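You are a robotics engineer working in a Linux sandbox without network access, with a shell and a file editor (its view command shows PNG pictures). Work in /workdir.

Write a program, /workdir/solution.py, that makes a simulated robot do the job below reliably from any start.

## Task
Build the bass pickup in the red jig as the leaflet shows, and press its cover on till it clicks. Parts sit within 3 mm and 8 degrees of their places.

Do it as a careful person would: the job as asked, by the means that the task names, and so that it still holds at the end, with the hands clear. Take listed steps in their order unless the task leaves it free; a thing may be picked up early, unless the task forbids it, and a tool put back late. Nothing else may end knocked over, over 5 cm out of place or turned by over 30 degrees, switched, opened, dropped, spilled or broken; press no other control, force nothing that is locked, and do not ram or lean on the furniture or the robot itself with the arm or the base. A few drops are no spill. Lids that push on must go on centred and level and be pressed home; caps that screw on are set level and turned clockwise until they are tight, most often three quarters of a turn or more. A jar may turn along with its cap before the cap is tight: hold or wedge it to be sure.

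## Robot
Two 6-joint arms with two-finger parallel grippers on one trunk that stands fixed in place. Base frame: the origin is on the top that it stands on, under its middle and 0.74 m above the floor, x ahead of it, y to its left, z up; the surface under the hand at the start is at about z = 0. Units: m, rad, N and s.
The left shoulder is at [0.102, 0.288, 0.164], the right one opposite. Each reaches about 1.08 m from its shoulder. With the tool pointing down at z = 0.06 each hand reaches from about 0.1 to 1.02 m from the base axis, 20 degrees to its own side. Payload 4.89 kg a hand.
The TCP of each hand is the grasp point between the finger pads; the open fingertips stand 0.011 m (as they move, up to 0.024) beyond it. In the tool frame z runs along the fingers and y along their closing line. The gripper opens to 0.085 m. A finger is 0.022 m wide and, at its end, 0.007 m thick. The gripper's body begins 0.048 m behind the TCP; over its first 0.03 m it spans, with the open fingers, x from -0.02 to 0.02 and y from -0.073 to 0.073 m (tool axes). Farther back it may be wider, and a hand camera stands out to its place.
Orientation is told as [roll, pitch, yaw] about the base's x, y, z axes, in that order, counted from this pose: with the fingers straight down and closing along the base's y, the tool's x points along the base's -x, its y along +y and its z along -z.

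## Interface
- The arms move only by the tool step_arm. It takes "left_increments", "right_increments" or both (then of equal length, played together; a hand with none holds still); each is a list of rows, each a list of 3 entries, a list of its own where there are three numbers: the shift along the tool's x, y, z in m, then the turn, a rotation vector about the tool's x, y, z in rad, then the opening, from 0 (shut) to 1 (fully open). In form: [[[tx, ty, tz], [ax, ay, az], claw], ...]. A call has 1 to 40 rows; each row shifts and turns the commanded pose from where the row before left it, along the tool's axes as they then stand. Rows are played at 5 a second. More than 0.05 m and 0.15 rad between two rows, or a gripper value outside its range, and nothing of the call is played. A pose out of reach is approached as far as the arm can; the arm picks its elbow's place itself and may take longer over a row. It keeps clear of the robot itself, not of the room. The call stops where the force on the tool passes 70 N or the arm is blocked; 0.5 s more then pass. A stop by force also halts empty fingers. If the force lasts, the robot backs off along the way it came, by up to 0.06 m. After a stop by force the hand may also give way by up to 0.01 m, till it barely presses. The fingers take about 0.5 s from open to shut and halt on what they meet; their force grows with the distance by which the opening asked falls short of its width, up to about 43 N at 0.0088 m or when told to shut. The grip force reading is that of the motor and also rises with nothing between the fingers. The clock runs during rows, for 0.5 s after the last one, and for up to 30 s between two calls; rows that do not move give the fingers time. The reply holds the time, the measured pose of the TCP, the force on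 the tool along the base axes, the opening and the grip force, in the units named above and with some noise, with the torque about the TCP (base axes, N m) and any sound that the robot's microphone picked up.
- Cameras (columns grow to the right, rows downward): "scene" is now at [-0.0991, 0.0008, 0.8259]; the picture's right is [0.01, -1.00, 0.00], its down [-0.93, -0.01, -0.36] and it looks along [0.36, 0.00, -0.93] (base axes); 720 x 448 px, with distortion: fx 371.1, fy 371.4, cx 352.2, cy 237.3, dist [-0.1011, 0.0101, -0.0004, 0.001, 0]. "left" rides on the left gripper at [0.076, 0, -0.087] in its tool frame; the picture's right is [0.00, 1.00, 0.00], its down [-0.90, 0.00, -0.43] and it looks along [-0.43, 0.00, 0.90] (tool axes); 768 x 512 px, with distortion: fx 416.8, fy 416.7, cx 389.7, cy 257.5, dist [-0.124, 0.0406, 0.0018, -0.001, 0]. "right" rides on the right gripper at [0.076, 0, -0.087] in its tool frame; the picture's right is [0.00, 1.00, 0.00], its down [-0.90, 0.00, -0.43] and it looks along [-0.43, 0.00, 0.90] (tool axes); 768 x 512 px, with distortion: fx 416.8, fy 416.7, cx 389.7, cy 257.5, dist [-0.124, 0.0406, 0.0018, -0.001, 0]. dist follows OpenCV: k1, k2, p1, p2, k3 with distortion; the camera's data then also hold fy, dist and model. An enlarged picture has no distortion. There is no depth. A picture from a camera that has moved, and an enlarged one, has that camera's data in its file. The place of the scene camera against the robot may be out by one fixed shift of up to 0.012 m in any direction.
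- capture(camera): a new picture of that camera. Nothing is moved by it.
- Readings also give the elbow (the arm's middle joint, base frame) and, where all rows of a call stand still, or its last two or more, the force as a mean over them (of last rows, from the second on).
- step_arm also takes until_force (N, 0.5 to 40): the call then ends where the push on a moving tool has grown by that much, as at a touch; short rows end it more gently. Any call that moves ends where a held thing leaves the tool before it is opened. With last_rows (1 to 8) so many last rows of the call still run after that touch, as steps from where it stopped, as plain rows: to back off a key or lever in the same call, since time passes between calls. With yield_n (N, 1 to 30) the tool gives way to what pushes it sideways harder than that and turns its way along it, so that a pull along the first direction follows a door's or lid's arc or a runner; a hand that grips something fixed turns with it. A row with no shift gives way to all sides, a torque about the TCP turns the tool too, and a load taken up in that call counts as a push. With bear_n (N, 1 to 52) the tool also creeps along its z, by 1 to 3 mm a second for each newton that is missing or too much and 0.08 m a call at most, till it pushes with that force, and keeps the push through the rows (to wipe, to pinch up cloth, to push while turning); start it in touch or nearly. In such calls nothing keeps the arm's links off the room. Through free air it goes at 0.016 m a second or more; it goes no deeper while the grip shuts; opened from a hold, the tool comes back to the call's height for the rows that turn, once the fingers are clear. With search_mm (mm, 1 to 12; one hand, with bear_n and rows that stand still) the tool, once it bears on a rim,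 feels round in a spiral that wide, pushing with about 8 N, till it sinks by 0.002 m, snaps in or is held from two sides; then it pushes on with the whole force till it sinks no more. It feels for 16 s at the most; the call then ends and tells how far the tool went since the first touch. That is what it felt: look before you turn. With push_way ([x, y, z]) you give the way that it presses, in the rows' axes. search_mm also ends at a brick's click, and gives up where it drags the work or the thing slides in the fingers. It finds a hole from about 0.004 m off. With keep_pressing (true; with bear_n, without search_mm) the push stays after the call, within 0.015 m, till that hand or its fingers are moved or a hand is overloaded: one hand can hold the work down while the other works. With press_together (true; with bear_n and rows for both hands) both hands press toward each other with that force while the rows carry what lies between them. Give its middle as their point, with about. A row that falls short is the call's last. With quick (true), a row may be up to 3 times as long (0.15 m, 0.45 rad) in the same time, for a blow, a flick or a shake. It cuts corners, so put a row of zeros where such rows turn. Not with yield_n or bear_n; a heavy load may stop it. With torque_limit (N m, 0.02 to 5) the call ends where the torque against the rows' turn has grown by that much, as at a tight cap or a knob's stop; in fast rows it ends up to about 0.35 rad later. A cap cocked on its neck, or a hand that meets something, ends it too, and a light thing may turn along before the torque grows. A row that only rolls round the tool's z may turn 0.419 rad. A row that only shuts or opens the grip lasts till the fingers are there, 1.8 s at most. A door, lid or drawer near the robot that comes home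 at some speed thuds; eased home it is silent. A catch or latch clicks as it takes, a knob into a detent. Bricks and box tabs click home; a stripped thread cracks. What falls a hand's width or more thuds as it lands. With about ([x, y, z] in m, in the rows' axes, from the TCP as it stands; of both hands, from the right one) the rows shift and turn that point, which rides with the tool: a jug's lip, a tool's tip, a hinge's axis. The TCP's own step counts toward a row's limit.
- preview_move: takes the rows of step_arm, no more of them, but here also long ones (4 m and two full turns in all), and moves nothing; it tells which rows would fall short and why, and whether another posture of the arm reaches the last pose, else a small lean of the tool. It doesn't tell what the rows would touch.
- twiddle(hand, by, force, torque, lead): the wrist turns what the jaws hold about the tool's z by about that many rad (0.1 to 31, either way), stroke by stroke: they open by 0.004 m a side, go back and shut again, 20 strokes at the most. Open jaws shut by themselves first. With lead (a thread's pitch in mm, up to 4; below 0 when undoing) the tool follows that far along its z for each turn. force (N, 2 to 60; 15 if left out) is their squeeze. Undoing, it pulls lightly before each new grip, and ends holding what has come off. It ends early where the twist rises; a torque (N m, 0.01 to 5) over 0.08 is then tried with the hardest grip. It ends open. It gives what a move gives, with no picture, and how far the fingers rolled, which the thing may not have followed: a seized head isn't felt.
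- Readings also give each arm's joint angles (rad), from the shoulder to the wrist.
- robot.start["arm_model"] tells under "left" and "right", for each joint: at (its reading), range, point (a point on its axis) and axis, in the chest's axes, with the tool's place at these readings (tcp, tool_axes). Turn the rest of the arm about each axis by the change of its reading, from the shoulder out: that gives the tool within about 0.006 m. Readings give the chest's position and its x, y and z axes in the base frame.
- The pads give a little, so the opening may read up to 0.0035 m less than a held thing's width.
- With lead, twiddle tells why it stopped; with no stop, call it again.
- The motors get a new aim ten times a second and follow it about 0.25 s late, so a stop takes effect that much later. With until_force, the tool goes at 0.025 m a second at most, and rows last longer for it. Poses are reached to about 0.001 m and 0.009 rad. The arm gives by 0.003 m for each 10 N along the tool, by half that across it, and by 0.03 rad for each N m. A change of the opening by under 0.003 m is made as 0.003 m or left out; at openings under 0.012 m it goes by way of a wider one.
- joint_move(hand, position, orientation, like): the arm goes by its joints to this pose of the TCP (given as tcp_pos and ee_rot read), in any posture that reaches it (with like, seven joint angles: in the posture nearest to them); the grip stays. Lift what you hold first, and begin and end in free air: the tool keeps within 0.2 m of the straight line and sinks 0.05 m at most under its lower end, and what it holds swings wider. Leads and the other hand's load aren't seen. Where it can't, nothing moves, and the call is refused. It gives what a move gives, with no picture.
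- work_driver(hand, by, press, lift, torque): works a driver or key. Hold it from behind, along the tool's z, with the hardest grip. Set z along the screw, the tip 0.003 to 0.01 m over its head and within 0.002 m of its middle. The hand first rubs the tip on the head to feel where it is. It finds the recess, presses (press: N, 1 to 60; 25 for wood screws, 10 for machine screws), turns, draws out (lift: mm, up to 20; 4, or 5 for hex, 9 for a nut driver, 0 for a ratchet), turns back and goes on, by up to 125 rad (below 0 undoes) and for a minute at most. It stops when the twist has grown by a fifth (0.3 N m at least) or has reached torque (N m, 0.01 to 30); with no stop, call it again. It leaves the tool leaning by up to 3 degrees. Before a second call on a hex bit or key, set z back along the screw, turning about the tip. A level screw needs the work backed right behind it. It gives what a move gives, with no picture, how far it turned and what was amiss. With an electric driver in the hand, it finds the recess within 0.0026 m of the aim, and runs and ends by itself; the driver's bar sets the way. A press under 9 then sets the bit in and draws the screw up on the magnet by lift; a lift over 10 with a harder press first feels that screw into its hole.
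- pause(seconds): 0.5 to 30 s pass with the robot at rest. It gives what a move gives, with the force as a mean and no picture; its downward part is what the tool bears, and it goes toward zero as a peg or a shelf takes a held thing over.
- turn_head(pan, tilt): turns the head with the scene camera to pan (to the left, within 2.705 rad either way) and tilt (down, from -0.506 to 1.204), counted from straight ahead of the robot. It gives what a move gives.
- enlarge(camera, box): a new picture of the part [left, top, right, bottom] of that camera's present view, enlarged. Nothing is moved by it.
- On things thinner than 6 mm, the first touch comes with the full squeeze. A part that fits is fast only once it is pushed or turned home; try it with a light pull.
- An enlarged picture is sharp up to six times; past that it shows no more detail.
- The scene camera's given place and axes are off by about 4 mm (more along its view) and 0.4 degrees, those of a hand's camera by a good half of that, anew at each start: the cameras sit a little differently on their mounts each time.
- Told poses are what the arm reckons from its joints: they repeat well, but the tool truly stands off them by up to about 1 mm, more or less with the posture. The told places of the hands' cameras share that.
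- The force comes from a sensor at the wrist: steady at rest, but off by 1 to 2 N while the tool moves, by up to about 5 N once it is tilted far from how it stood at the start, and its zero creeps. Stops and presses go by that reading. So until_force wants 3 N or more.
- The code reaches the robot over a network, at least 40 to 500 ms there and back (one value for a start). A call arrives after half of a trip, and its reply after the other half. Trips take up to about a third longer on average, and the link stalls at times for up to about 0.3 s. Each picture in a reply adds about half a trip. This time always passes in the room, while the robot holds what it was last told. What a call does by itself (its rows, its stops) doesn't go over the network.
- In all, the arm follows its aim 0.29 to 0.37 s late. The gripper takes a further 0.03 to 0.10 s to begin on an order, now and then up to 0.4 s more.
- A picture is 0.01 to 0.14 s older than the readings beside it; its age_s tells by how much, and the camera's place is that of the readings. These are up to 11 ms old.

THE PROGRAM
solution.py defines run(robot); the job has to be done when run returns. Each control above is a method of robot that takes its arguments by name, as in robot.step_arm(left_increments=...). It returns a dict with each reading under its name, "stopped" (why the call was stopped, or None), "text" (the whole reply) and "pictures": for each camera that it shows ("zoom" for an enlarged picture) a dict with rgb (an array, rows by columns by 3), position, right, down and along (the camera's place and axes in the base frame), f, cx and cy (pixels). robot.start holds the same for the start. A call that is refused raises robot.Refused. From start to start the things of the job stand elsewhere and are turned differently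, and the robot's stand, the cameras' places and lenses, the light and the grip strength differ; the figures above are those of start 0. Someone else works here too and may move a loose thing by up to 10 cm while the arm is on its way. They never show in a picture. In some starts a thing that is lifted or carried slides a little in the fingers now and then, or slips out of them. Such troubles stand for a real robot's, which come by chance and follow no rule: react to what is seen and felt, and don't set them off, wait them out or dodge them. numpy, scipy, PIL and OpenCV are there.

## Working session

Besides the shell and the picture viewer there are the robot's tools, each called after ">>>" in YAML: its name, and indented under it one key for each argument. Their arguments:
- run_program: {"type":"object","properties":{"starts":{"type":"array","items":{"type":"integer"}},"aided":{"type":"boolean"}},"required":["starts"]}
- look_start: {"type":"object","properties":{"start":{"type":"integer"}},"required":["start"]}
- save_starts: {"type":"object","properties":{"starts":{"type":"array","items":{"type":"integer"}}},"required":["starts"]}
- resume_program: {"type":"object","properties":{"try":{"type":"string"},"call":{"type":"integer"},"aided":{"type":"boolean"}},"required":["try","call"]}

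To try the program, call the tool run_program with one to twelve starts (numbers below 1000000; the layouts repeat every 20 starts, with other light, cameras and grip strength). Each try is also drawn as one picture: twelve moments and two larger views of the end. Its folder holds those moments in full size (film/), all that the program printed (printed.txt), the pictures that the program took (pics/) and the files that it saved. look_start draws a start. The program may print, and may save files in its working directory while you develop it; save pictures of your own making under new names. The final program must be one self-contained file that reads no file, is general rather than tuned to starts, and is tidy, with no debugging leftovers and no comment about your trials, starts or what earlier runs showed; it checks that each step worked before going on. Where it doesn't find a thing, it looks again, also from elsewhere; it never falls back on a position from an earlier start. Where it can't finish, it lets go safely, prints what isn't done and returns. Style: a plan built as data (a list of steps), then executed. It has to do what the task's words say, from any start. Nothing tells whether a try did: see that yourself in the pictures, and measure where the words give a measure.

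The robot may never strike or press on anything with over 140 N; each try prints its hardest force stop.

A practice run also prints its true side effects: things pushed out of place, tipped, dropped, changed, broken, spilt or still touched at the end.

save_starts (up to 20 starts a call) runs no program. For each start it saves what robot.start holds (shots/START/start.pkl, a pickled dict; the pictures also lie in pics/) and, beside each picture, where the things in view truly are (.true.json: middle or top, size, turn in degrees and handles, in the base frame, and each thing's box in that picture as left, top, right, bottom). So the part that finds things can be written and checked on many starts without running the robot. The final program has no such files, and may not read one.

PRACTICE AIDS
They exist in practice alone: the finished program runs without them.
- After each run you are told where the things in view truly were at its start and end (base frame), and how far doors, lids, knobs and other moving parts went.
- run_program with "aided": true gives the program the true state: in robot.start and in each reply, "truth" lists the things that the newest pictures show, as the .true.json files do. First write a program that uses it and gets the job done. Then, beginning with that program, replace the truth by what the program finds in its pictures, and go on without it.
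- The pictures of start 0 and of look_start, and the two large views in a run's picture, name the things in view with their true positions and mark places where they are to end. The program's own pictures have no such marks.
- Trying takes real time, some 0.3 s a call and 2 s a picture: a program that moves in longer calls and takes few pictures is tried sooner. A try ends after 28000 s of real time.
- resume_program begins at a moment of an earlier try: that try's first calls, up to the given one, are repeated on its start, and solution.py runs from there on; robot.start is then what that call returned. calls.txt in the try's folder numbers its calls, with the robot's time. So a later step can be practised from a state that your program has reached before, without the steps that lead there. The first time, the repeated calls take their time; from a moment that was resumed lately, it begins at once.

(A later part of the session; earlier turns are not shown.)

```bash
cd /workdir; ls; ls src dev; wc -l src/*.py; cat src/a_geometry.py src/b_shapes.py
```

```text
dev
pics
runs
shots
solution.py
src
start0
dev:
build.py
det.pkl
heL.npy
hooks.py
layouts.json
lib0.py
lib1.py
load.py
m.png
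m1.py
m2.py
meas.py
mont.py
t_det.py
t_det2.py
t_det3.py
t_fit.py
t_kin.py
t_lay.py
t_leaf.py
t_scan.py
t_self.py
x_self.py
x_survey.py

src:
a_geometry.py
b_shapes.py
c_vision.py
d_robot.py
e_arm.py
f_bench.py
g_pilot.py
h_scout.py
  145 src/a_geometry.py
   76 src/b_shapes.py
  225 src/c_vision.py
  123 src/d_robot.py
   75 src/e_arm.py
   92 src/f_bench.py
  131 src/g_pilot.py
  173 src/h_scout.py
 1040 total
"""Builds the bass pickup in the red jig, as the leaflet shows, and presses its cover on.

The hand cameras find the jig and the parts by fitting edge models of them. Each grasp and each
path is checked against a model of the bench, and each step is checked by touch and by sight.
Lengths are in mm, angles in rad, and a pose is a 4 x 4 matrix.
"""
import itertools
from dataclasses import dataclass, field
from functools import lru_cache

import cv2
import numpy as np
from scipy import fft
from scipy.optimize import least_squares
from scipy.spatial import ConvexHull
from scipy.spatial.transform import Rotation


class Setback(Exception):
    """An attempt has failed; the step may be tried again."""


# ---------------------------------------------------------------- geometry

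def frame(x=0.0, y=0.0, z=0.0, yaw=0.0, pitch=0.0, roll=0.0):
    pose = np.eye(4)
    pose[:3, :3] = Rotation.from_euler("ZYX", [yaw, pitch, roll]).as_matrix()
    pose[:3, 3] = x, y, z
    return pose


def twisted(twist):
    """The pose given by a shift and a rotation vector."""
    pose = np.eye(4)
    pose[:3, :3] = Rotation.from_rotvec(twist[3:]).as_matrix()
    pose[:3, 3] = twist[:3]
    return pose


def twist_of(pose):
    return np.r_[pose[:3, 3], Rotation.from_matrix(pose[:3, :3]).as_rotvec()]


def inverse(pose):
    return np.linalg.inv(pose)


def carried(pose, points):
    return np.asarray(points, float) @ pose[:3, :3].T + pose[:3, 3]


def shifted(pose, shift):
    moved = pose.copy()
    moved[:3, 3] += shift
    return moved


def raised(pose, height):
    return shifted(pose, (0, 0, height))


def yaw_of(pose):
    return np.arctan2(pose[1, 0], pose[0, 0])


def tilt_of(pose):
    return np.arccos(np.clip(abs(pose[2, 2]), 0, 1))


def levelled(pose):
    return frame(*pose[:3, 3], yaw=yaw_of(pose))


def distance(a, b):
    return np.linalg.norm(a[:3, 3] - b[:3, 3])


def unit(vectors):
    return vectors / np.maximum(np.linalg.norm(vectors, axis=-1, keepdims=True), 1e-9)


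def line_between(a, b, step, turn=0.13):
    """Poses on the straight way from a to b, without a."""
    twist = twist_of(inverse(a) @ b)
    count = int(np.ceil(max(np.linalg.norm(twist[:3]) / step, np.linalg.norm(twist[3:]) / turn, 1)))
    return [a @ twisted(twist * k / count) for k in range(1, count + 1)]


@dataclass(eq=False)
class Solid:
    """A block about the origin of its pose; its upright edges may be rounded."""
    pose: np.ndarray
    half: np.ndarray
    corner: float = 0.0

    def moved(self, pose):
        return Solid(pose @ self.pose, self.half, self.corner)

    def distance_to(self, points):
        out = np.abs((points - self.pose[:3, 3]) @ self.pose[:3, :3]) - self.half
        x, y, z = out[..., 0] + self.corner, out[..., 1] + self.corner, out[..., 2]
        flat = np.hypot(np.maximum(x, 0), np.maximum(y, 0)) + np.minimum(np.maximum(x, y), 0) - self.corner
        return np.hypot(np.maximum(flat, 0), np.maximum(z, 0)) + np.minimum(np.maximum(flat, z), 0)

    def hides(self, eye, points):
        """Tells for each point whether the block lies between it and the eye."""
        start = (eye - self.pose[:3, 3]) @ self.pose[:3, :3]
        way = (points - eye) @ self.pose[:3, :3] + 1e-9
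        a, b = (-self.half - start) / way, (self.half - start) / way
        enters, leaves = np.minimum(a, b).max(-1), np.maximum(a, b).min(-1)
        return (enters < leaves) & (enters < 0.99) & (leaves > 0)

    def skin(self, spacing):
        """Points on the surface, as balls of no radius."""
        axes = [np.linspace(-h, h, int(np.ceil(2 * h / spacing)) + 1) for h in self.half]
        points = np.stack(np.meshgrid(*axes), -1).reshape(-1, 3)
        points = points[(np.abs(points) > self.half - 1e-6).any(1)]
        core = np.clip(points[:, :2], self.corner - self.half[:2], self.half[:2] - self.corner)
        beyond = points[:, :2] - core
        points[:, :2] = core + unit(beyond) * np.minimum(np.linalg.norm(beyond, axis=1), self.corner)[:, None]
        return np.c_[carried(self.pose, points), np.zeros(len(points))]


def block(xs, ys, zs, corner=0.0):
    low, high = np.sort(np.array([xs, ys, zs], float)).T
    return Solid(frame(*(low + high) / 2), (high - low) / 2, corner)


def strut(a, b, width, thickness):
    """A block from point a to point b of the y-z plane."""
    (ya, za), (yb, zb) = a, b
    pose = frame(0, (ya + yb) / 2, (za + zb) / 2, roll=np.arctan2(zb - za, yb - ya))
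    return Solid(pose, np.array([width, np.hypot(yb - ya, zb - za) + thickness, thickness]) / 2)


def clearance(balls, solids, enough=40.0):
    """The least distance between the balls (x, y, z, radius) and the solids."""
    balls = balls.reshape(-1, 4)
    low, high = (balls[:, :3] - balls[:, 3:]).min(0), (balls[:, :3] + balls[:, 3:]).max(0)
    least = enough
    for solid in solids:
        span = np.abs(solid.pose[:3, :3]) @ solid.half + max(least, 0)
        if (solid.pose[:3, 3] + span > low).all() and (solid.pose[:3, 3] - span < high).all():
            least = min(least, (solid.distance_to(balls[:, :3]) - balls[:, 3]).min())
    return least


# ---------------------------------------------------------------- what the things look like

def rim(half, corner, z, slopes, at=(0, 0), weight=1.0, spacing=2.5):
    """Edge points round a rounded rectangle: place, tangent, the normals of both faces, weight.

    The slopes tell in degrees how far those normals point upward.
    """
    angles = (np.arange(257) + 0.5) * np.pi / 128
    outward = np.c_[np.cos(angles), np.sin(angles)]
    line = np.sign(outward) * (np.array(half[:2]) - corner) + corner * outward + at
    run = np.r_[0, np.cumsum(np.linalg.norm(np.diff(line, axis=0), axis=1))]
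    count = max(4 * round(run[-1] / spacing / 4), 12)
    x, y, angle = (np.interp((np.arange(count) + 0.5) * run[-1] / count, run, v) for v in (*line.T, angles))
    cos, sin, one = np.cos(angle), np.sin(angle), np.ones(count)
    faces = [np.c_[cos * np.cos(s), sin * np.cos(s), one * np.sin(s)] for s in np.radians(slopes)]
    end_bonus = 0.6 * (half[0] / half[1] - 1) * cos ** 8
    return np.c_[x, y, z * one, -sin, cos, 0 * one, faces[0], faces[1], weight * (1 + end_bonus)]


def ring(radius, z, slopes=(90, 90), at=(0, 0), weight=1.0, spacing=2.0):
    return rim((radius, radius), radius, z, slopes, at, weight, spacing)


@dataclass(eq=False)
class Shape:
    """A kind of thing, about the middle of its body, with x along its length."""
    name: str
    half: np.ndarray
    corner: float
    rims: np.ndarray
    solids: list

    @property
    def is_round(self):
        return self.half[0] == self.corner

    def edges(self, eye):
        """Places, tangents and weights of the edges that face an eye given in the shape's frame."""
        sight = unit(eye - self.rims[:, :3])
        facing = np.maximum((sight * self.rims[:, 6:9]).sum(1), (sight * self.rims[:, 9:12]).sum(1))
        edges = self.rims[facing > 0.08][:, [0, 1, 2, 3, 4, 5, 12]]
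        if self.is_round:
            x, y = unit(eye[:2]) * self.corner
            flanks = [(-y * side, x * side, z, 0, 0, 1, 0.7) for side in (-1, 1) for z in np.linspace(-9, 9, 13)]
            edges = np.vstack([edges, flanks])
        return edges[:, :3], edges[:, 3:6], edges[:, 6]


def prism(name, size, corner, holes=(), marks=(), extras=(), foot_weight=0.3):
    half = np.array(size) / 2
    spacing = max(half[0] / 15, 2.0)
    rims = [rim(half, corner, half[2], (90, 0), spacing=spacing),
            rim(half, corner, -half[2], (0, 0), weight=foot_weight, spacing=spacing),
            *(ring(radius, half[2], at=(x, y)) for x, y, radius in holes), *marks]
    return Shape(name, half, corner, np.vstack(rims), [Solid(np.eye(4), half, corner), *extras])


PINS = [(x, y) for x in (-40, 40) for y in (-12, 12)]
POLE_XS = (-28.5, -9.5, 9.5, 28.5)
RECESS = 1.5

JIG = prism("jig", (139.0, 89.2, 14), 7, marks=[rim((48.5, 27.5), 1, 7, (90, 90), weight=0.5, spacing=4.5)], foot_weight=0)
PLATE = prism("baseplate", (96, 54, 2.5), 3, marks=[ring(1.5, 18.6, (45, 0), pin, 0.4) for pin in PINS],
              extras=[block((x - 1.5, x + 1.5), (y - 1.5, y + 1.5), (1.25, 19.25), 1.5) for x, y in PINS])
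SPACER = prism("spacer", (46, 10, 6), 1.5, holes=[(x, 0, 2.05) for x in (-12, 12)])
BAR = prism("alnico bar", (68, 13, 6), 1)
COIL = prism("coil", (90, 23, 12), 11.5, holes=[(x, 0, 5.2) for x in POLE_XS] + [(x, 0, 2.0) for x in (-40, 40)])
COVER = prism("cover", (96, 54, 22), 4, holes=[(x, y, 5.5) for x in POLE_XS for y in (-12, 12)])
POLE = Shape("pole piece", np.array([4.75, 4.75, 11]), 4.75,
             np.vstack([ring(radius, side * z, side * np.array(slopes), spacing=1.0) for side in (-1, 1)
                        for radius, z, slopes in ((3.75, 11, (90, 45)), (4.75, 10, (45, 0)))]),
             [Solid(np.eye(4), np.array([4.75, 4.75, 11]), 4.75)])
LEAFLET = prism("leaflet", (420, 302, 2), 1, foot_weight=0)
LEAFLET_LEAN = frame(0, -76, 134, roll=-np.radians(60))
```

```bash
cd /workdir; cat src/c_vision.py src/d_robot.py
```

```text
# ---------------------------------------------------------------- seeing

class View:
    """An enlarged picture of a hand camera, and what stands in front of its lens."""

    def __init__(self, picture, offset, lens_error, blinds):
        self.told = frame(*np.multiply(picture["position"], 1000) + offset)
        self.told[:3, :3] = Rotation.from_matrix(np.c_[picture["right"], picture["down"], picture["along"]]).as_matrix()
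        self.pose, self.blinds = self.told @ lens_error, blinds
        self.focal, self.centre = picture["f"], np.array([picture["cx"], picture["cy"]])
        self.image = np.sqrt(np.asarray(picture["rgb"], np.float32)[..., :3] + 8)
        self.noise = np.median(np.linalg.norm(self.blurred(0.7) - self.blurred(2.8), axis=2))

    @lru_cache(maxsize=12)
    def blurred(self, pixels):
        return cv2.GaussianBlur(self.image, (0, 0), pixels)

    @property
    def eye(self):
        return self.pose[:3, 3]

    def pixels(self, points):
        seen = (points - self.eye) @ self.pose[:3, :3]
        return seen[..., :2] / np.maximum(seen[..., 2:], 1.0) * self.focal + self.centre

    def scale(self, point):
        """Pixels per mm at a point."""
        return self.focal / max((point - self.eye) @ self.pose[:3, 2], 1.0)

    def shows(self, points, hiders=()):
        pixels = self.pixels(points)
        shown = (pixels > 4).all(-1) & (pixels < np.array(self.image.shape[1::-1]) - 5).all(-1)
        for solid in (*self.blinds, *hiders):
            shown &= ~solid.hides(self.eye, points)
        return shown

    def colours(self, points, blur):
        """The colours on a two-way array of points, blurred by so many mm."""
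        octaves = np.clip(np.log2(blur * self.scale(points.reshape(-1, 3).mean(0)) / 0.7), 0, 4)
        return cv2.remap(self.blurred(0.7 * 2 ** (round(2 * octaves) / 2)), self.pixels(points).astype(np.float32), None,
                         cv2.INTER_LINEAR, borderMode=cv2.BORDER_REPLICATE)


@dataclass
class Edges:
    """Model edge points, and the offsets and strengths of the picture's edges across each."""
    points: np.ndarray
    normals: np.ndarray
    weights: np.ndarray
    offsets: np.ndarray
    strengths: np.ndarray

    def support(self, shifts, width):
        return self.strengths * np.exp(-0.5 * ((shifts[..., None] - self.offsets) / width) ** 2)

    def nearest(self, shifts, width):
        """The offset of the edge that suits each shifted point best, and how well it does."""
        support = self.support(shifts, width)
        return self.offsets[np.arange(len(shifts)), support.argmax(1)], support.max(1)


def edges_in(view, shape, pose, reach, hiders):
    points, tangents, weights = shape.edges(carried(inverse(pose), view.eye))
    points, tangents = carried(pose, points), tangents @ pose[:3, :3].T
    normals = np.cross(unit(points - view.eye), tangents)
    usable = view.shows(points, hiders) & (np.linalg.norm(normals, axis=1) > 0.25) & (weights > 0)
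    if not usable.any():
        return np.zeros((0, 3)), np.zeros((0, 3)), np.zeros(0), np.zeros((0, 4)), np.zeros((0, 4))
    points, tangents, normals = points[usable], tangents[usable], unit(normals[usable])
    step = max(0.5 / view.scale(pose[:3, 3]), 0.08, reach / 40)
    across = step * np.arange(-int(reach / step) - 3, int(reach / step) + 4)
    lines = points[:, None] + normals[:, None] * across[:, None]
    aside = tangents[:, None] * 3 * step
    grid = np.concatenate([lines - aside, lines, lines + aside])
    fine, soft = (view.colours(grid, blur * step).reshape(3, len(points), -1, 3) for blur in (1.4, 7))

    def rise(strips):
        profile = strips.mean(0)
        return np.linalg.norm(profile[:, 3:] - profile[:, :-3] + profile[:, 2:-1] - profile[:, 1:-2], axis=2)

    slope = np.minimum(rise(fine), 1.25 * rise(fine - soft))
    slant = np.linalg.norm(fine[2] - soft[2] - fine[0] + soft[0], axis=2)[:, 2:-3]
    before, peak, after = slope[:, :-2], slope[:, 1:-1], slope[:, 2:]
    contrast = np.maximum(peak - 0.5 * slant, 0) * ((peak >= before) & (peak > after))
    faint = 0.1 + 3 * view.noise * min(1.0, 0.8 / (step * view.scale(pose[:3, 3])))
    strengths = contrast ** 2 / (contrast ** 2 + faint ** 2) * (0.6 + 0.4 * contrast / (contrast.max(1, keepdims=True) + 1e-6))
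    offsets = across[2:-3] + step * (0.5 + 0.5 * (before - after) / np.minimum(before - 2 * peak + after, -1e-6))
    best = np.argsort(-strengths, axis=1)[:, :4]
    return points, normals, weights[usable], np.take_along_axis(offsets, best, 1), np.take_along_axis(strengths, best, 1)


def edges_of(views, shape, pose, reach, hiders=()):
    return Edges(*map(np.concatenate, zip(*(edges_in(view, shape, pose, reach, hiders) for view in views))))


@dataclass
class Match:
    """Where a shape fits, and the share of its visible edges that the pictures bear out."""
    pose: np.ndarray
    score: float


def best_guess(edges, levers, spread, width):
    """A broad random search for the twist that lays the most model points on edges."""
    dice = np.random.default_rng(0)
    mean, root = np.zeros(6), np.diag(spread)
    for blur in np.geomspace(max(width, 0.3 * np.abs(levers * spread).sum(1).mean()), width, 9):
        twists = mean + dice.standard_normal((260, 6)) @ root.T
        twists[0] = mean
        merit = edges.support(twists @ levers.T, blur).max(2) @ edges.weights / edges.weights.sum()
        elite = twists[np.argsort(0.006 * ((twists / spread) ** 2).sum(1) - merit)[:26]]
        mean, root = elite.mean(0), np.linalg.cholesky(1.2 * np.cov(elite.T) + np.diag(0.01 * spread) ** 2)
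    return mean


def fit(shape, guess, views, spread, hiders=(), axes=np.eye(3)):
    """Lays a shape's edges on the pictures. The spread tells how far the guess may be out,
    along and about the given axes."""
    spread, twist = np.array(spread, float), np.zeros(6)
    grain = max(0.2, 0.75 / np.mean([view.scale(guess[:3, 3]) for view in views]))
    first_reach = np.clip(2.5 * spread[:3].max() + 1.5 * spread[3:].max() * shape.half.max(), 5 * grain, 14)

    def posed():
        pose = shifted(guess, axes @ twist[:3])
        pose[:3, :3] = Rotation.from_rotvec(axes @ twist[3:]).as_matrix() @ guess[:3, :3]
        return pose

    for stage, reach in enumerate((first_reach, 8 * grain, 4 * grain)):
        pose = posed()
        edges = edges_of(views, shape, pose, reach, hiders)
        if edges.weights.sum() < 10:
            return Match(guess, 0.0)
        levers = np.c_[edges.normals @ axes, np.cross(edges.points - pose[:3, 3], edges.normals) @ axes]
        step = best_guess(edges, levers, spread, 1.5 * grain) if stage == 0 else np.zeros(6)
        for _ in range(5):
            offsets, support = edges.nearest(levers @ step, grain * (1.0 if stage == 2 else 1.5))
            trust = support * edges.weights * 6 * len(views) / (edges.weights.sum() * grain ** 2 / 4)
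            step = np.linalg.solve(levers.T * trust @ levers + np.diag(spread ** -2.0),
                                   levers.T * trust @ offsets - twist / spread ** 2)
        twist += step
    return Match(posed(), edges.nearest(levers @ step, 1.3 * grain)[1] @ edges.weights / edges.weights.sum())


def lens_error_from(views, poses):
    """How a camera sits off its told place, and where a level thing is that was fitted in each view."""
    sightings = [(view.told, inverse(view.pose) @ pose) for view, pose in zip(views, poses)]

    def misfit(unknown):
        error, pose = twisted(unknown[:6]), frame(*unknown[6:])
        gaps = [twist_of(inverse(pose) @ told @ error @ seen) / (0.25, 0.25, 0.4, 0.006, 0.006, 0.002)
                for told, seen in sightings]
        return np.concatenate(gaps + [unknown[:6] / (1.5, 1.5, 1.5, 0.003, 0.003, 0.003)])

    start = np.r_[np.zeros(6), poses[0][:3, 3], yaw_of(poses[0])]
    solved = least_squares(misfit, start, x_scale=[1, 1, 1, 0.01, 0.01, 0.01, 1, 1, 1, 0.01]).x
    return twisted(solved[:6]), frame(*solved[6:])


def edge_field(fine, soft, faint):
    """The directions of the sharp edges in a picture, as doubled angles of length up to one."""
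    plain, crisp = (cv2.Sobel(image, cv2.CV_32F, 1, 0) + 1j * cv2.Sobel(image, cv2.CV_32F, 0, 1) for image in (fine, fine - soft))
    energy = (np.abs(crisp) ** 2).sum(2) + 1e-9
    strength = np.minimum(energy, (np.abs(plain) ** 2).sum(2))
    return (crisp ** 2).sum(2) / energy * strength / (strength + faint ** 2)


def plan_of(view, centre, span, pitch):
    """Points on a level square about the centre, and the edge field there."""
    run = 4 * pitch * np.ceil(span / pitch / 4)
    run = np.arange(-run, run - pitch / 2, pitch)
    points = centre + np.stack([*np.meshgrid(run, run), np.zeros((len(run), len(run)))], -1)
    shown = cv2.erode(np.kron(view.shows(points[::4, ::4]), np.ones((4, 4), np.uint8)), np.ones((5, 5)))
    return points, shown * edge_field(view.colours(points, 0.5 * pitch), view.colours(points, 3 * pitch), 0.3 + 6 * view.noise)


def sweep(view, shape, upright, centre, span, pitch, least):
    """Poses, best first, at which the outline of a shape from above shows near the centre.

    The shape stands as in the pose upright, turned by any angle.
    """
    places, tangents, weights = shape.edges(carried(inverse(upright), (0.01, 0, 1e4)))
    places, tangents = carried(upright, places), tangents @ upright[:3, :3].T
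    flat = np.abs(tangents[:, 2]) < 0.8
    spots, turns, weights = places[flat, :2] @ (1, 1j), tangents[flat, :2] @ (1, 1j), weights[flat]
    radius, top = np.abs(spots).max(), np.median(places[flat, 2])
    points, field = plan_of(view, centre + (0, 0, top), span + radius + 2, pitch)
    size = fft.next_fast_len(len(points))
    spectrum = fft.fft2(field.astype(np.complex64), (size, size))
    stands_round = shape.is_round and tilt_of(upright) < 0.1
    yaws = np.linspace(0, np.pi, 1 if stands_round else int(2.2 * radius / pitch), endpoint=False)
    best, best_yaw = np.zeros(field.shape), np.zeros(field.shape)
    for yaw in yaws:
        cells = np.round(spots * np.exp(1j * yaw) / pitch)
        stencil = np.zeros((size, size), np.complex64)
        np.add.at(stencil, (cells.imag.astype(int), cells.real.astype(int)),
                  -weights * (turns / np.abs(turns) * np.exp(1j * yaw)) ** 2 / weights.sum())
        merit = fft.ifft2(spectrum * np.conj(fft.fft2(stencil))).real[:len(points), :len(points)]
        best, best_yaw = np.maximum(best, merit), np.where(merit > best, yaw, best_yaw)
    best[np.abs(points[..., :2] - centre[:2]).max(2) > span] = 0
    peaks = (best > least) & (best >= cv2.dilate(best, np.ones((int(8 / pitch) + 1,) * 2)))
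    order = np.argsort(-best[peaks])
    return [Match(frame(x, y, centre[2], yaw) @ upright, merit)
            for (x, y, _), yaw, merit in zip(points[peaks][order], best_yaw[peaks][order], best[peaks][order])]


def leaflet_in(views, expected):
    """Where the foot of the leaflet is; it is sought widely round the expected pose."""
    places, tangents, _ = LEAFLET.edges(np.array([0, 0, 1e4]))
    ends = carried(LEAFLET_LEAN, np.stack([places, places + tangents]))
    trials = np.array(list(itertools.product(np.arange(-70, 71, 5), np.arange(-150, 151, 6), np.arange(-0.26, 0.27, 0.02))))
    turns = np.exp(1j * (trials[:, 2] + yaw_of(expected)))[:, None, None]
    spots = (ends[..., :2] @ (1, 1j)) * turns + ((trials[:, :2] + expected[:2, 3]) @ (1, 1j))[:, None, None]
    points = np.stack([spots.real, spots.imag, np.broadcast_to(ends[..., 2], spots.shape)], -1).astype(np.float32)
    merit = np.zeros(len(trials))
    for view in views:
        field = np.pad(edge_field(view.blurred(2.0), view.blurred(11.2), 1.2), 1)
        pixels = view.pixels(points)
        columns, rows = np.clip(pixels[:, 0] + 1.5, 0, np.array(field.shape[::-1]) - 1).astype(int).transpose(2, 0, 1)
        merit -= (field[rows, columns] * (unit(pixels[:, 1] - pixels[:, 0]) @ (1, -1j)) ** 2).real.mean(1)
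    guesses = [frame(*expected[:2, 3] + (x, y), 0, yaw_of(expected) + yaw) for x, y, yaw in trials[np.argsort(-merit)[:12]]]
    best = max((fit(LEAFLET, guess @ LEAFLET_LEAN, views, (3, 3, 1, 0.002, 0.002, 0.01)) for guess in guesses),
               key=lambda match: match.score)
    return Match(levelled(best.pose @ inverse(LEAFLET_LEAN)), best.score)


# ---------------------------------------------------------------- the robot's shape and joints

DOWN = np.diag([-1.0, 1.0, -1.0, 1.0])
LENS = twisted([75.8, 0, -87.1, 0, 0, 0]) @ frame(pitch=-0.445) @ frame(yaw=np.pi / 2)
FULL_GAP = 85.2
SHOULDER = np.array([60.0, -420.0, 164.0])
UPPER_ARM, FOREARM, SIDESTEP, WRIST, HAND = 425.0, 392.0, 134.0, 100.0, 242.0
JOINT_LOW = np.array([-2.9, -1.6, 0.15, -1.1, 0.3, -2.95])
JOINT_HIGH = np.array([2.9, 1.9, 2.775, 4.7, 2.85, 2.95])
HAND_BALLS = np.array([(0, -22, -68, 22), (0, 22, -68, 22), (0, 0, -95, 42), (0, 0, -125, 40), (55, 0, -112, 14), (82, 0, -100, 25)])
BASE_BALLS = np.array([(60, -420, z, radius) for z, radius in ((30, 75), (70, 65), (110, 60), (164, 60))])
MAST = [block((-48, 48), (-48, 48), (0, 70), 48), block((-100, 72), (-34, 34), (60, 122), 15),
        Solid(frame(-85, 0, 470, pitch=-0.2), np.array([24.0, 24.0, 380.0]), 24)]


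def finger_reach(gap):
    """How far the fingertips stand beyond the TCP."""
    return np.sqrt(57.15 ** 2 - (gap / 2 - 5) ** 2) - 33.0


@lru_cache(maxsize=None)
def fingers(gap):
    """The pads, backs and links of both fingers, in the tool frame."""
    tip, inner = finger_reach(gap), gap / 2
    swing = np.arcsin(37.6 / 57.15) - np.arcsin((inner - 5) / 57.15)
    knuckle, crank = (inner + 8, tip - 45), (30.6 + 32 * np.cos(swing - 0.13), -84.5 + 32 * np.sin(swing - 0.13))
    solids = []
    for side in (-1, 1):
        def at(y, z):
            return side * y, z
        solids += [block((-11, 11), (side * inner, side * (inner + back)), (tip - start, tip - end))
                   for back, start, end in ((7.5, 0, 10), (11, 10, 19), (15, 19, 45))]
        solids += [strut(at(*knuckle), at(12.7, -78), 39, 13),
                   strut(at(inner + 25, tip - 51), at(*crank), 28, 14),
                   strut(at(*knuckle), at(inner + 25, tip - 51), 28, 14)]
    return solids


@lru_cache(maxsize=None)
def finger_balls(gap):
    return np.vstack([solid.skin(5.5 if solid.half[0] < 12 else 14) for solid in fingers(gap)])


def mirrored(poses, side):
    """The left arm is the mirror image of the right one."""
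    flip = np.array([1.0, -side, 1.0, 1.0])
    return poses * flip[:, None] * flip


def arm_axes(heading):
    zero = np.zeros_like(heading)
    return np.stack([np.cos(heading), np.sin(heading), zero], -1), np.stack([-np.sin(heading), np.cos(heading), zero], -1)


def joints_for(poses, side):
    """Joint angles, elbow up, for an array of tool poses; NaN where there are none."""
    poses = mirrored(np.asarray(poses).reshape(-1, 4, 4), side)
    along = poses[:, :3, 2]
    wrist = poses[:, :3, 3] - HAND * along - SHOULDER
    with np.errstate(invalid="ignore"):
        heading = np.arctan2(wrist[:, 1], wrist[:, 0]) - np.arcsin(SIDESTEP / np.hypot(wrist[:, 0], wrist[:, 1]))
        ahead, aside = arm_axes(heading)
        link = unit(np.cross(along, aside))
        out, up = ((wrist - WRIST * link) * ahead).sum(1), (wrist - WRIST * link)[:, 2]
        elbow = np.arccos((out ** 2 + up ** 2 - UPPER_ARM ** 2 - FOREARM ** 2) / (2 * UPPER_ARM * FOREARM))
    lift = np.arctan2(out, up) - np.arctan2(FOREARM * np.sin(elbow), UPPER_ARM + FOREARM * np.cos(elbow))
    nod = lift + elbow + np.arctan2(link[:, 2], (link * ahead).sum(1))
    lean = np.arccos(np.clip((along * aside).sum(1), -1, 1))
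    roll = np.arctan2((link * poses[:, :3, 1]).sum(1), -(link * poses[:, :3, 0]).sum(1))
    return np.stack([heading, lift, elbow, nod, lean, roll], 1)


def posture(joints, side):
    """The tool poses at these joint angles, and balls that cover the arm from shoulder to flange."""
    heading, lift, elbow, nod, lean, roll = joints.T
    ahead, aside = arm_axes(heading)

    def pointing(angle):
        return ahead * np.sin(angle)[:, None] + np.outer(np.cos(angle), [0, 0, 1])

    bend = SHOULDER + UPPER_ARM * pointing(lift)
    end = bend + FOREARM * pointing(lift + elbow)
    link = pointing(lift + elbow - nod + np.pi / 2)
    wrist = end + SIDESTEP * aside + WRIST * link
    along = aside * np.cos(lean)[:, None] + np.cross(aside, link) * np.sin(lean)[:, None]
    across = np.cross(link, along) * np.sin(roll)[:, None] - link * np.cos(roll)[:, None]
    poses = np.tile(np.eye(4), (len(joints), 1, 1))
    poses[:, :3] = np.stack([across, np.cross(along, across), along, wrist + HAND * along], 2)
    limbs = [(SHOULDER + 40 * aside, SHOULDER + 158 * aside, 60, 5),
             (SHOULDER + 138 * aside, bend + 138 * aside, 52, 12),
             (bend + 27 * aside, bend + 147 * aside, 56, 4),
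             (bend + 7 * aside, end + 7 * aside, 40, 12),
             (end - 13 * aside, end + SIDESTEP * aside, 42, 6),
             (wrist - 110 * link, wrist + 10 * link, 42, 5),
             (wrist - 20 * along, wrist + 90 * along, 42, 5)]
    balls = np.stack([np.c_[a + (b - a) * k, np.full(len(joints), radius)]
                      for a, b, radius, count in limbs for k in np.linspace(0, 1, count)], 1)
    return mirrored(poses, side), balls * [1, -side, 1, 1]


def ball_gap(a, b):
    return (np.linalg.norm(a[:, :, None, :3] - b[:, None, :, :3], axis=3) - a[:, :, None, 3] - b[:, None, :, 3]).min((1, 2))


def placed_balls(poses, balls):
    centres = np.einsum("nij,kj->nki", poses[:, :3, :3], balls[:, :3]) + poses[:, None, :3, 3]
    return np.concatenate([centres, np.broadcast_to(balls[:, 3:], centres.shape[:2] + (1,))], 2)


def arm_balls(poses, side, gap):
    """For each tool pose, balls round the arm from its base to its fingers; None if it cannot take them all."""
    joints = joints_for(poses, side)
    if not ((joints > JOINT_LOW) & (joints < JOINT_HIGH)).all():
        return None
    limbs = posture(joints, side)[1]
    base = np.tile(BASE_BALLS * (1, -side, 1, 1), (len(joints), 1, 1))
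    hand = placed_balls(poses, np.vstack([HAND_BALLS, finger_balls(gap)[::20]]))
    root, forearm, wrist = np.concatenate([base, limbs[:, :17]], 1), limbs[:, 21:33], limbs[:, 33:]
    if min(ball_gap(hand, root).min() - 28, ball_gap(wrist, root).min() - 40, ball_gap(hand, forearm).min() - 22) < 0:
        return None
    return np.concatenate([base, limbs, hand[:, :len(HAND_BALLS)]], 1)
```

```bash
cd /workdir; cat src/e_arm.py src/f_bench.py src/g_pilot.py
```

```text
# ---------------------------------------------------------------- driving an arm

class Arm:
    """One arm: its readings, the pose that it was last told to take, and its camera."""

    def __init__(self, robot, name):
        self.robot, self.name, self.side = robot, name, 1 if name == "left" else -1
        self.optics = robot.start["pictures"][name]
        self.offset, self.lens_error = np.zeros(3), np.eye(4)
        self.read(robot.start)
        self.aim, self.width, self.load = self.pose, FULL_GAP, None

    def read(self, reply):
        roll, pitch, yaw = reply[f"{self.name}_ee_rot"]
        self.pose = frame(*np.multiply(reply[f"{self.name}_tcp_pos"], 1000) + self.offset, yaw, pitch, roll) @ DOWN
        self.gap = 1000 * reply[f"{self.name}_finger_gap"]
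        self.force = np.array(reply[f"{self.name}_wrist_force"])
        self.stopped, self.report = reply.get("stopped"), reply.get("text", "")

    def shift_origin(self, shift):
        """Makes the arm's readings agree with the model of the bench."""
        self.offset, self.pose, self.aim = self.offset + shift, shifted(self.pose, shift), shifted(self.aim, shift)

    def increments(self, poses):
        steps = [twist_of(inverse(a) @ b) for a, b in zip([self.aim, *poses], poses)]
        rows = [[(step[:3] / 1000).tolist(), step[3:].tolist(), min(self.width / FULL_GAP, 1.0)] for step in steps]
        return {f"{self.name}_increments": rows}

    def can_play(self, poses):
        """Asks the robot whether it reaches all of these poses."""
        sample = [poses[k] for k in np.unique(np.linspace(0, len(poses) - 1, 36).round().astype(int))]
        try:
            return "fall short" not in self.robot.preview_move(**self.increments(sample))["text"]
        except self.robot.Refused:
            return False

    def play(self, poses, **options):
        """Goes through the poses; tells whether it came to the last one."""
        for first in range(0, len(poses), 40):
            batch = poses[first:first + 40]
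            self.read(self.robot.step_arm(**self.increments(batch), **options))
            miss = twist_of(inverse(batch[-1]) @ self.pose)
            if self.stopped or np.linalg.norm(miss[:3]) > 4 or np.linalg.norm(miss[3:]) > 0.04:
                self.aim = self.pose
                return False
            self.aim = batch[-1] @ twisted(miss * (0.5, 0.5, 0.5, 0.2, 0.2, 0.2) * (not options))
        return True

    def move(self, pose, step=20):
        return self.play([*line_between(self.aim, pose, step), pose])

    def feel(self, pose, force=4):
        """Goes slowly toward the pose; tells whether it touched something on the way."""
        return not self.play(line_between(self.aim, pose, 5), until_force=force)

    def grip(self, width):
        self.width = float(np.clip(width, 0, FULL_GAP))
        self.play([self.aim] * 3)

    def photograph(self, points):
        """An enlarged picture that takes in the points."""
        optics = self.optics
        height, width = np.shape(optics["rgb"])[:2]
        seen = carried(inverse(self.pose @ LENS), points)
        slopes = np.clip(seen[:, :2] / np.maximum(seen[:, 2:], 1), -1.2, 1.2)
        squares, (k1, k2) = (slopes ** 2).sum(1, keepdims=True), optics.get("dist", (0, 0))[:2]
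        pixels = slopes * (1 + k1 * squares + k2 * squares ** 2) * optics["f"] + (optics["cx"], optics["cy"])
        low, high = np.clip([pixels.min(0) - 10, pixels.max(0) + 10], 0, (width, height))
        size = np.array([width, height]) * max(((high - low) / (width, height)).max(), 1 / 5)
        corner = np.clip((low + high - size) / 2, 0, (width, height) - size)
        reply = self.robot.enlarge(camera=self.name, box=[int(v) for v in (*corner, *(corner + size))])
        blinds = [Solid(self.pose @ solid.pose, solid.half + 1.2) for solid in fingers(round(self.gap))]
        return View(reply["pictures"]["zoom"], self.offset, self.lens_error, blinds)


# ---------------------------------------------------------------- the model of the bench

UP = np.array([0.0, 0.0, 1.0])
JIG_HEIGHT, BOARD_TOP = 16.0, 9.0
TABLE = block((-2000, 2000), (-2000, 2000), (-500, 0))
RACK_HOLES = [(x, y, 0) for x in (-235, -195, -155, -115) for y in (33, 85)]
FIXTURES = [block((-260, 260), (-115, 115), (-30, -7), 8), block((-70, 70), (-45, 45), (-7, 7), 7),
            *(block((-250, -100), (y - 13, y + 13), (-7, 2)) for y in (33, 85)),
            *(block((x - 4, x + 4), (-15, 25), (-7, 1)) for x in (143, 207)),
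            *(block((x - 4, x + 4), (82, 98), (-7, 1)) for x in (89, 131)),
            *(block((x - 6, x + 6), (y - 4, y + 4), (-7, 1)) for x in (180, 225) for y in (73, 103))]
LEAFLET_UNSEEN = block((360, 760), (-290, 460), (0, 275))
LEAFLET_BODY = block((-214, 214), (-156, 156), (-130, 4)).moved(LEAFLET_LEAN)


@dataclass(eq=False)
class Part:
    shape: Shape
    pose: np.ndarray
    score: float = 1.0
    seated: bool = False

    def solids(self):
        return [solid.moved(self.pose) for solid in self.shape.solids]


@dataclass(eq=False)
class Load:
    """A part in a hand, and its pose in the tool frame."""
    part: Part
    pose: np.ndarray

    def balls(self):
        return np.vstack([solid.moved(self.pose).skin(7) for solid in self.part.shape.solids])


@dataclass(eq=False)
class Bench:
    """Where the jig, with its board and holders, the leaflet and the parts are."""
    jig: np.ndarray = None
    leaflet: np.ndarray = None
    parts: list = field(default_factory=list)

    def fixtures(self):
        if self.jig is None:
            return [TABLE.moved(frame(z=70))]
        return [TABLE, *(solid.moved(self.jig) for solid in FIXTURES)]

    def tall_things(self):
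        return [*MAST, LEAFLET_UNSEEN if self.leaflet is None else LEAFLET_BODY.moved(self.leaflet)]

    def obstacles(self, *but):
        return [*self.fixtures(), *self.tall_things(),
                *(solid for part in self.parts if part not in but for solid in part.solids())]

    def loose(self, shape=None):
        return [part for part in self.parts if not part.seated and shape in (None, part.shape)]

    def ground(self, points):
        """The height of the table, fixture or seated part under each point."""
        heights = np.zeros(len(points))
        for solid in self.fixtures() + [solid for part in self.parts if part.seated for solid in part.solids()]:
            under = solid.distance_to(np.c_[points[:, :2], np.full(len(points), solid.pose[2, 3])]) < 0
            heights[under] = np.maximum(heights[under], solid.pose[2, 3] + solid.half[2])
        return heights

    def rests(self, shape, pose):
        """The poses in which a part may rest about here, level or tipped over an edge."""
        if shape.is_round:
            return self.pole_rests(pose)
        top = carried(pose, (0, 0, shape.half[2]))
        foot = frame(*top[:2], 0, yaw_of(pose))
        spots = shape.solids[0].skin(1.5)[:, :3]
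        spots = spots[spots[:, 2] < 0.01 - shape.half[2]]
        spots[:, 2] = self.ground(carried(foot, spots))
        facets = ConvexHull(np.vstack([spots, spots * (1, 1, 0) - UP])).equations
        planes = -facets[facets[:, 2] > 0.6][:, [0, 1, 3]] / facets[facets[:, 2] > 0.6][:, 2:3]
        chosen = [planes[(planes @ (x, y, 1)).argmin()] for x, y in ((0, 0), (5, 0), (-5, 0), (0, 4), (0, -4))]
        poses = [foot @ frame(z=c, pitch=-np.arctan(a), roll=np.arctan(b)) @ frame(z=shape.half[2])
                 for a, b, c in dict.fromkeys(tuple(plane.round(2)) for plane in chosen)]
        return [shifted(rest, (top - carried(rest, (0, 0, shape.half[2]))) * (1, 1, 0)) for rest in poses]

    def pole_rests(self, pose):
        x, y, _ = pose[:3, 3]
        if tilt_of(pose) < 0.8:
            in_rack = np.linalg.norm(carried(self.jig, RACK_HOLES)[:, :2] - (x, y), axis=1).min() < 3
            return [frame(x, y, POLE.half[2] + (BOARD_TOP if in_rack else self.ground(pose[None, :3, 3])[0]))]
        heights = self.ground(carried(pose, [(0, side, end) for side in (-1.5, 1.5) for end in (-7, 7)]))
        lying = frame(x, y, heights.max() + POLE.corner, np.arctan2(pose[1, 2], pose[0, 2]), np.pi / 2)
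        return [lying] if np.ptp(heights) < 1 else []


# ---------------------------------------------------------------- planning and making moves

LIFTS = sorted(itertools.product((0, 25, 60, 130), repeat=2), key=sum)


def around(centre, radius):
    return centre + radius * np.array([(1, 0, 0), (0, 1, 0), (-1, 0, 0), (0, -1, 0),
                                       (0.7, 0.7, 0), (0.7, -0.7, 0), (-0.7, 0.7, 0), (-0.7, -0.7, 0)])


def swing(start, goal, side):
    """Tool poses along an even turn of all joints, without the start."""
    first, last = joints_for([start, goal], side)
    if np.isnan(first + last).any():
        return [goal]
    rough = posture(np.linspace(first, last, 13), side)[0]
    steps = np.array([twist_of(inverse(a) @ b) for a, b in zip(rough, rough[1:])])
    rows = 12 * max(np.linalg.norm(steps[:, :3], axis=1).max() / 30, np.linalg.norm(steps[:, 3:], axis=1).max() / 0.125)
    return [*posture(np.linspace(first, last, int(rows) + 2), side)[0][1:-1], goal]


class Pilot:
    """Moves one arm at a time, clear of everything in the model of the bench."""

    def __init__(self, robot, bench):
        self.bench = bench
        self.arms = [Arm(robot, "left"), Arm(robot, "right")]
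        self.working = None

    def arms_for(self, point):
        """Both arms, the one that suits this place first."""
        border = 0 if self.working is None else -70 * self.working.side
        return self.arms if point[1] > border else self.arms[::-1]

    def room(self, arm, poses, width, solids, load=None):
        """The least room round the fingers and their load at these poses, with more kept round the arm."""
        poses = np.asarray(poses)
        balls = arm_balls(poses, arm.side, round(width))
        if balls is None:
            return -np.inf
        tips = finger_balls(round(width)) if load is None else np.vstack([finger_balls(round(width)), load.balls()])
        return min(clearance(placed_balls(poses, tips), solids, 20), clearance(balls[:, 9:], solids, 26) - 6)

    def meets_other_arm(self, arm, poses):
        other = self.arms[arm is self.arms[0]]
        own, others = arm_balls(np.asarray(poses), arm.side, 85), arm_balls(other.pose[None], other.side, 85)
        return own is not None and others is not None and ball_gap(own, others).min() < 60

    def routes(self, arm, goal):
        """Ways to the goal, short ones first: a straight leg out, swings, and a straight leg in."""
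        start, dice = arm.aim, np.random.default_rng(0)
        ends = [(shifted(start, out * way_out), shifted(goal, back * way_in)) for out, back in LIFTS
                for way_out, way_in in ((UP, UP), (-start[:3, 2], -goal[:3, 2]))]
        for first, last in ends:
            yield first, last
        for _ in range(150):
            first, last = ends[dice.integers(len(ends))]
            place = dice.uniform((220, -50, 110), (480, 420, 420)) * (1, arm.side, 1)
            yield first, frame(*place, yaw=dice.uniform(-np.pi, np.pi)) @ DOWN, last

    def travel(self, arm, goal, then=()):
        """Takes the arm to the goal, if there is a way and it can go on from there as told."""
        self.employ(arm)
        solids, asked = self.bench.obstacles(arm.load and arm.load.part), 0

        def room(poses):
            return self.room(arm, poses, arm.gap, solids, arm.load)

        room_out, room_in = min(room([arm.aim]) - 0.3, 2), min(room([goal]) - 0.3, 2)
        for stops in self.routes(arm, goal) if room_in > -1 else ():
            if room(stops) < 10:
                continue
            leg_out, leg_in = line_between(arm.aim, stops[0], 20), line_between(stops[-1], goal, 20)
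            swings = [swing(a, b, arm.side) for a, b in zip(stops, stops[1:])]
            if room(leg_out) < room_out or room(leg_in) < room_in or any(room(leg) < 10 for leg in swings):
                continue
            poses = [pose for leg in (leg_out, *swings, leg_in) for pose in (*leg, leg[-1])]
            if self.meets_other_arm(arm, poses[::3]):
                continue
            if arm.can_play([*poses, *then]):
                if not arm.play(poses):
                    raise Setback(f"the {arm.name} arm stopped on its way: {arm.stopped}")
                return True
            asked += 1
            if asked == 3:
                break
        return False

    def employ(self, arm):
        """Parks the other arm, if that has been at work."""
        if self.working not in (None, arm):
            self.park(self.working)
        self.working = arm

    def park(self, arm):
        self.working = arm
        if not any(self.travel(arm, frame(x, arm.side * y, z) @ DOWN) for x, y, z in ((400, 520, 320), (480, 600, 380))):
            raise Setback(f"the {arm.name} arm finds no way out")
        self.working = None

    def outlooks(self, arm, centre, reach, lean):
        """Tool poses from which the camera looks down on the centre at about this lean, handy ones first."""
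        poses, costs = [], []
        for extra, bearing, yaw in itertools.product((0, 0.2, 0.4, 0.6), np.arange(8) * np.pi / 4, np.arange(12) * np.pi / 6):
            if lean + extra > 0 or bearing == 0:
                slant = twisted((lean + extra) * np.array([0, 0, 0, np.cos(bearing), np.sin(bearing), 0]))
                pose = frame(*centre) @ slant @ frame(0, 0, reach, yaw, 0.25) @ DOWN @ frame(*-LENS[:3, 3])
                poses.append(pose)
                costs.append(12 * extra + 2 * tilt_of(pose))
        moves = np.abs(joints_for(poses, arm.side) - joints_for(arm.pose, arm.side)) @ (1, 1, 1, 0.5, 0.5, 0.5)
        return [poses[k] for k in np.argsort(np.nan_to_num(moves, nan=99) + costs)]

    def look(self, arm, centre, radius, reach, lean=0.0, unlike=()):
        """A picture of the place, taken from another side than the views in unlike."""
        self.employ(arm)
        solids, points, tries = self.bench.obstacles(), around(centre, radius), 0
        for pose in self.outlooks(arm, centre, reach, lean):
            eye = (pose @ LENS)[:3, 3]
            if any(unit(eye - centre) @ unit(view.eye - centre) > 0.94 for view in unlike):
                continue
            if any(solid.hides(eye, centre) for solid in self.bench.tall_things()):
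                continue
            if self.room(arm, [pose], arm.gap, solids) > 12:
                if self.travel(arm, pose):
                    return arm.photograph(points)
                tries += 1
                if tries == 6:
                    break
        raise Setback(f"the {arm.name} camera cannot get a view of {centre.round()}")
```

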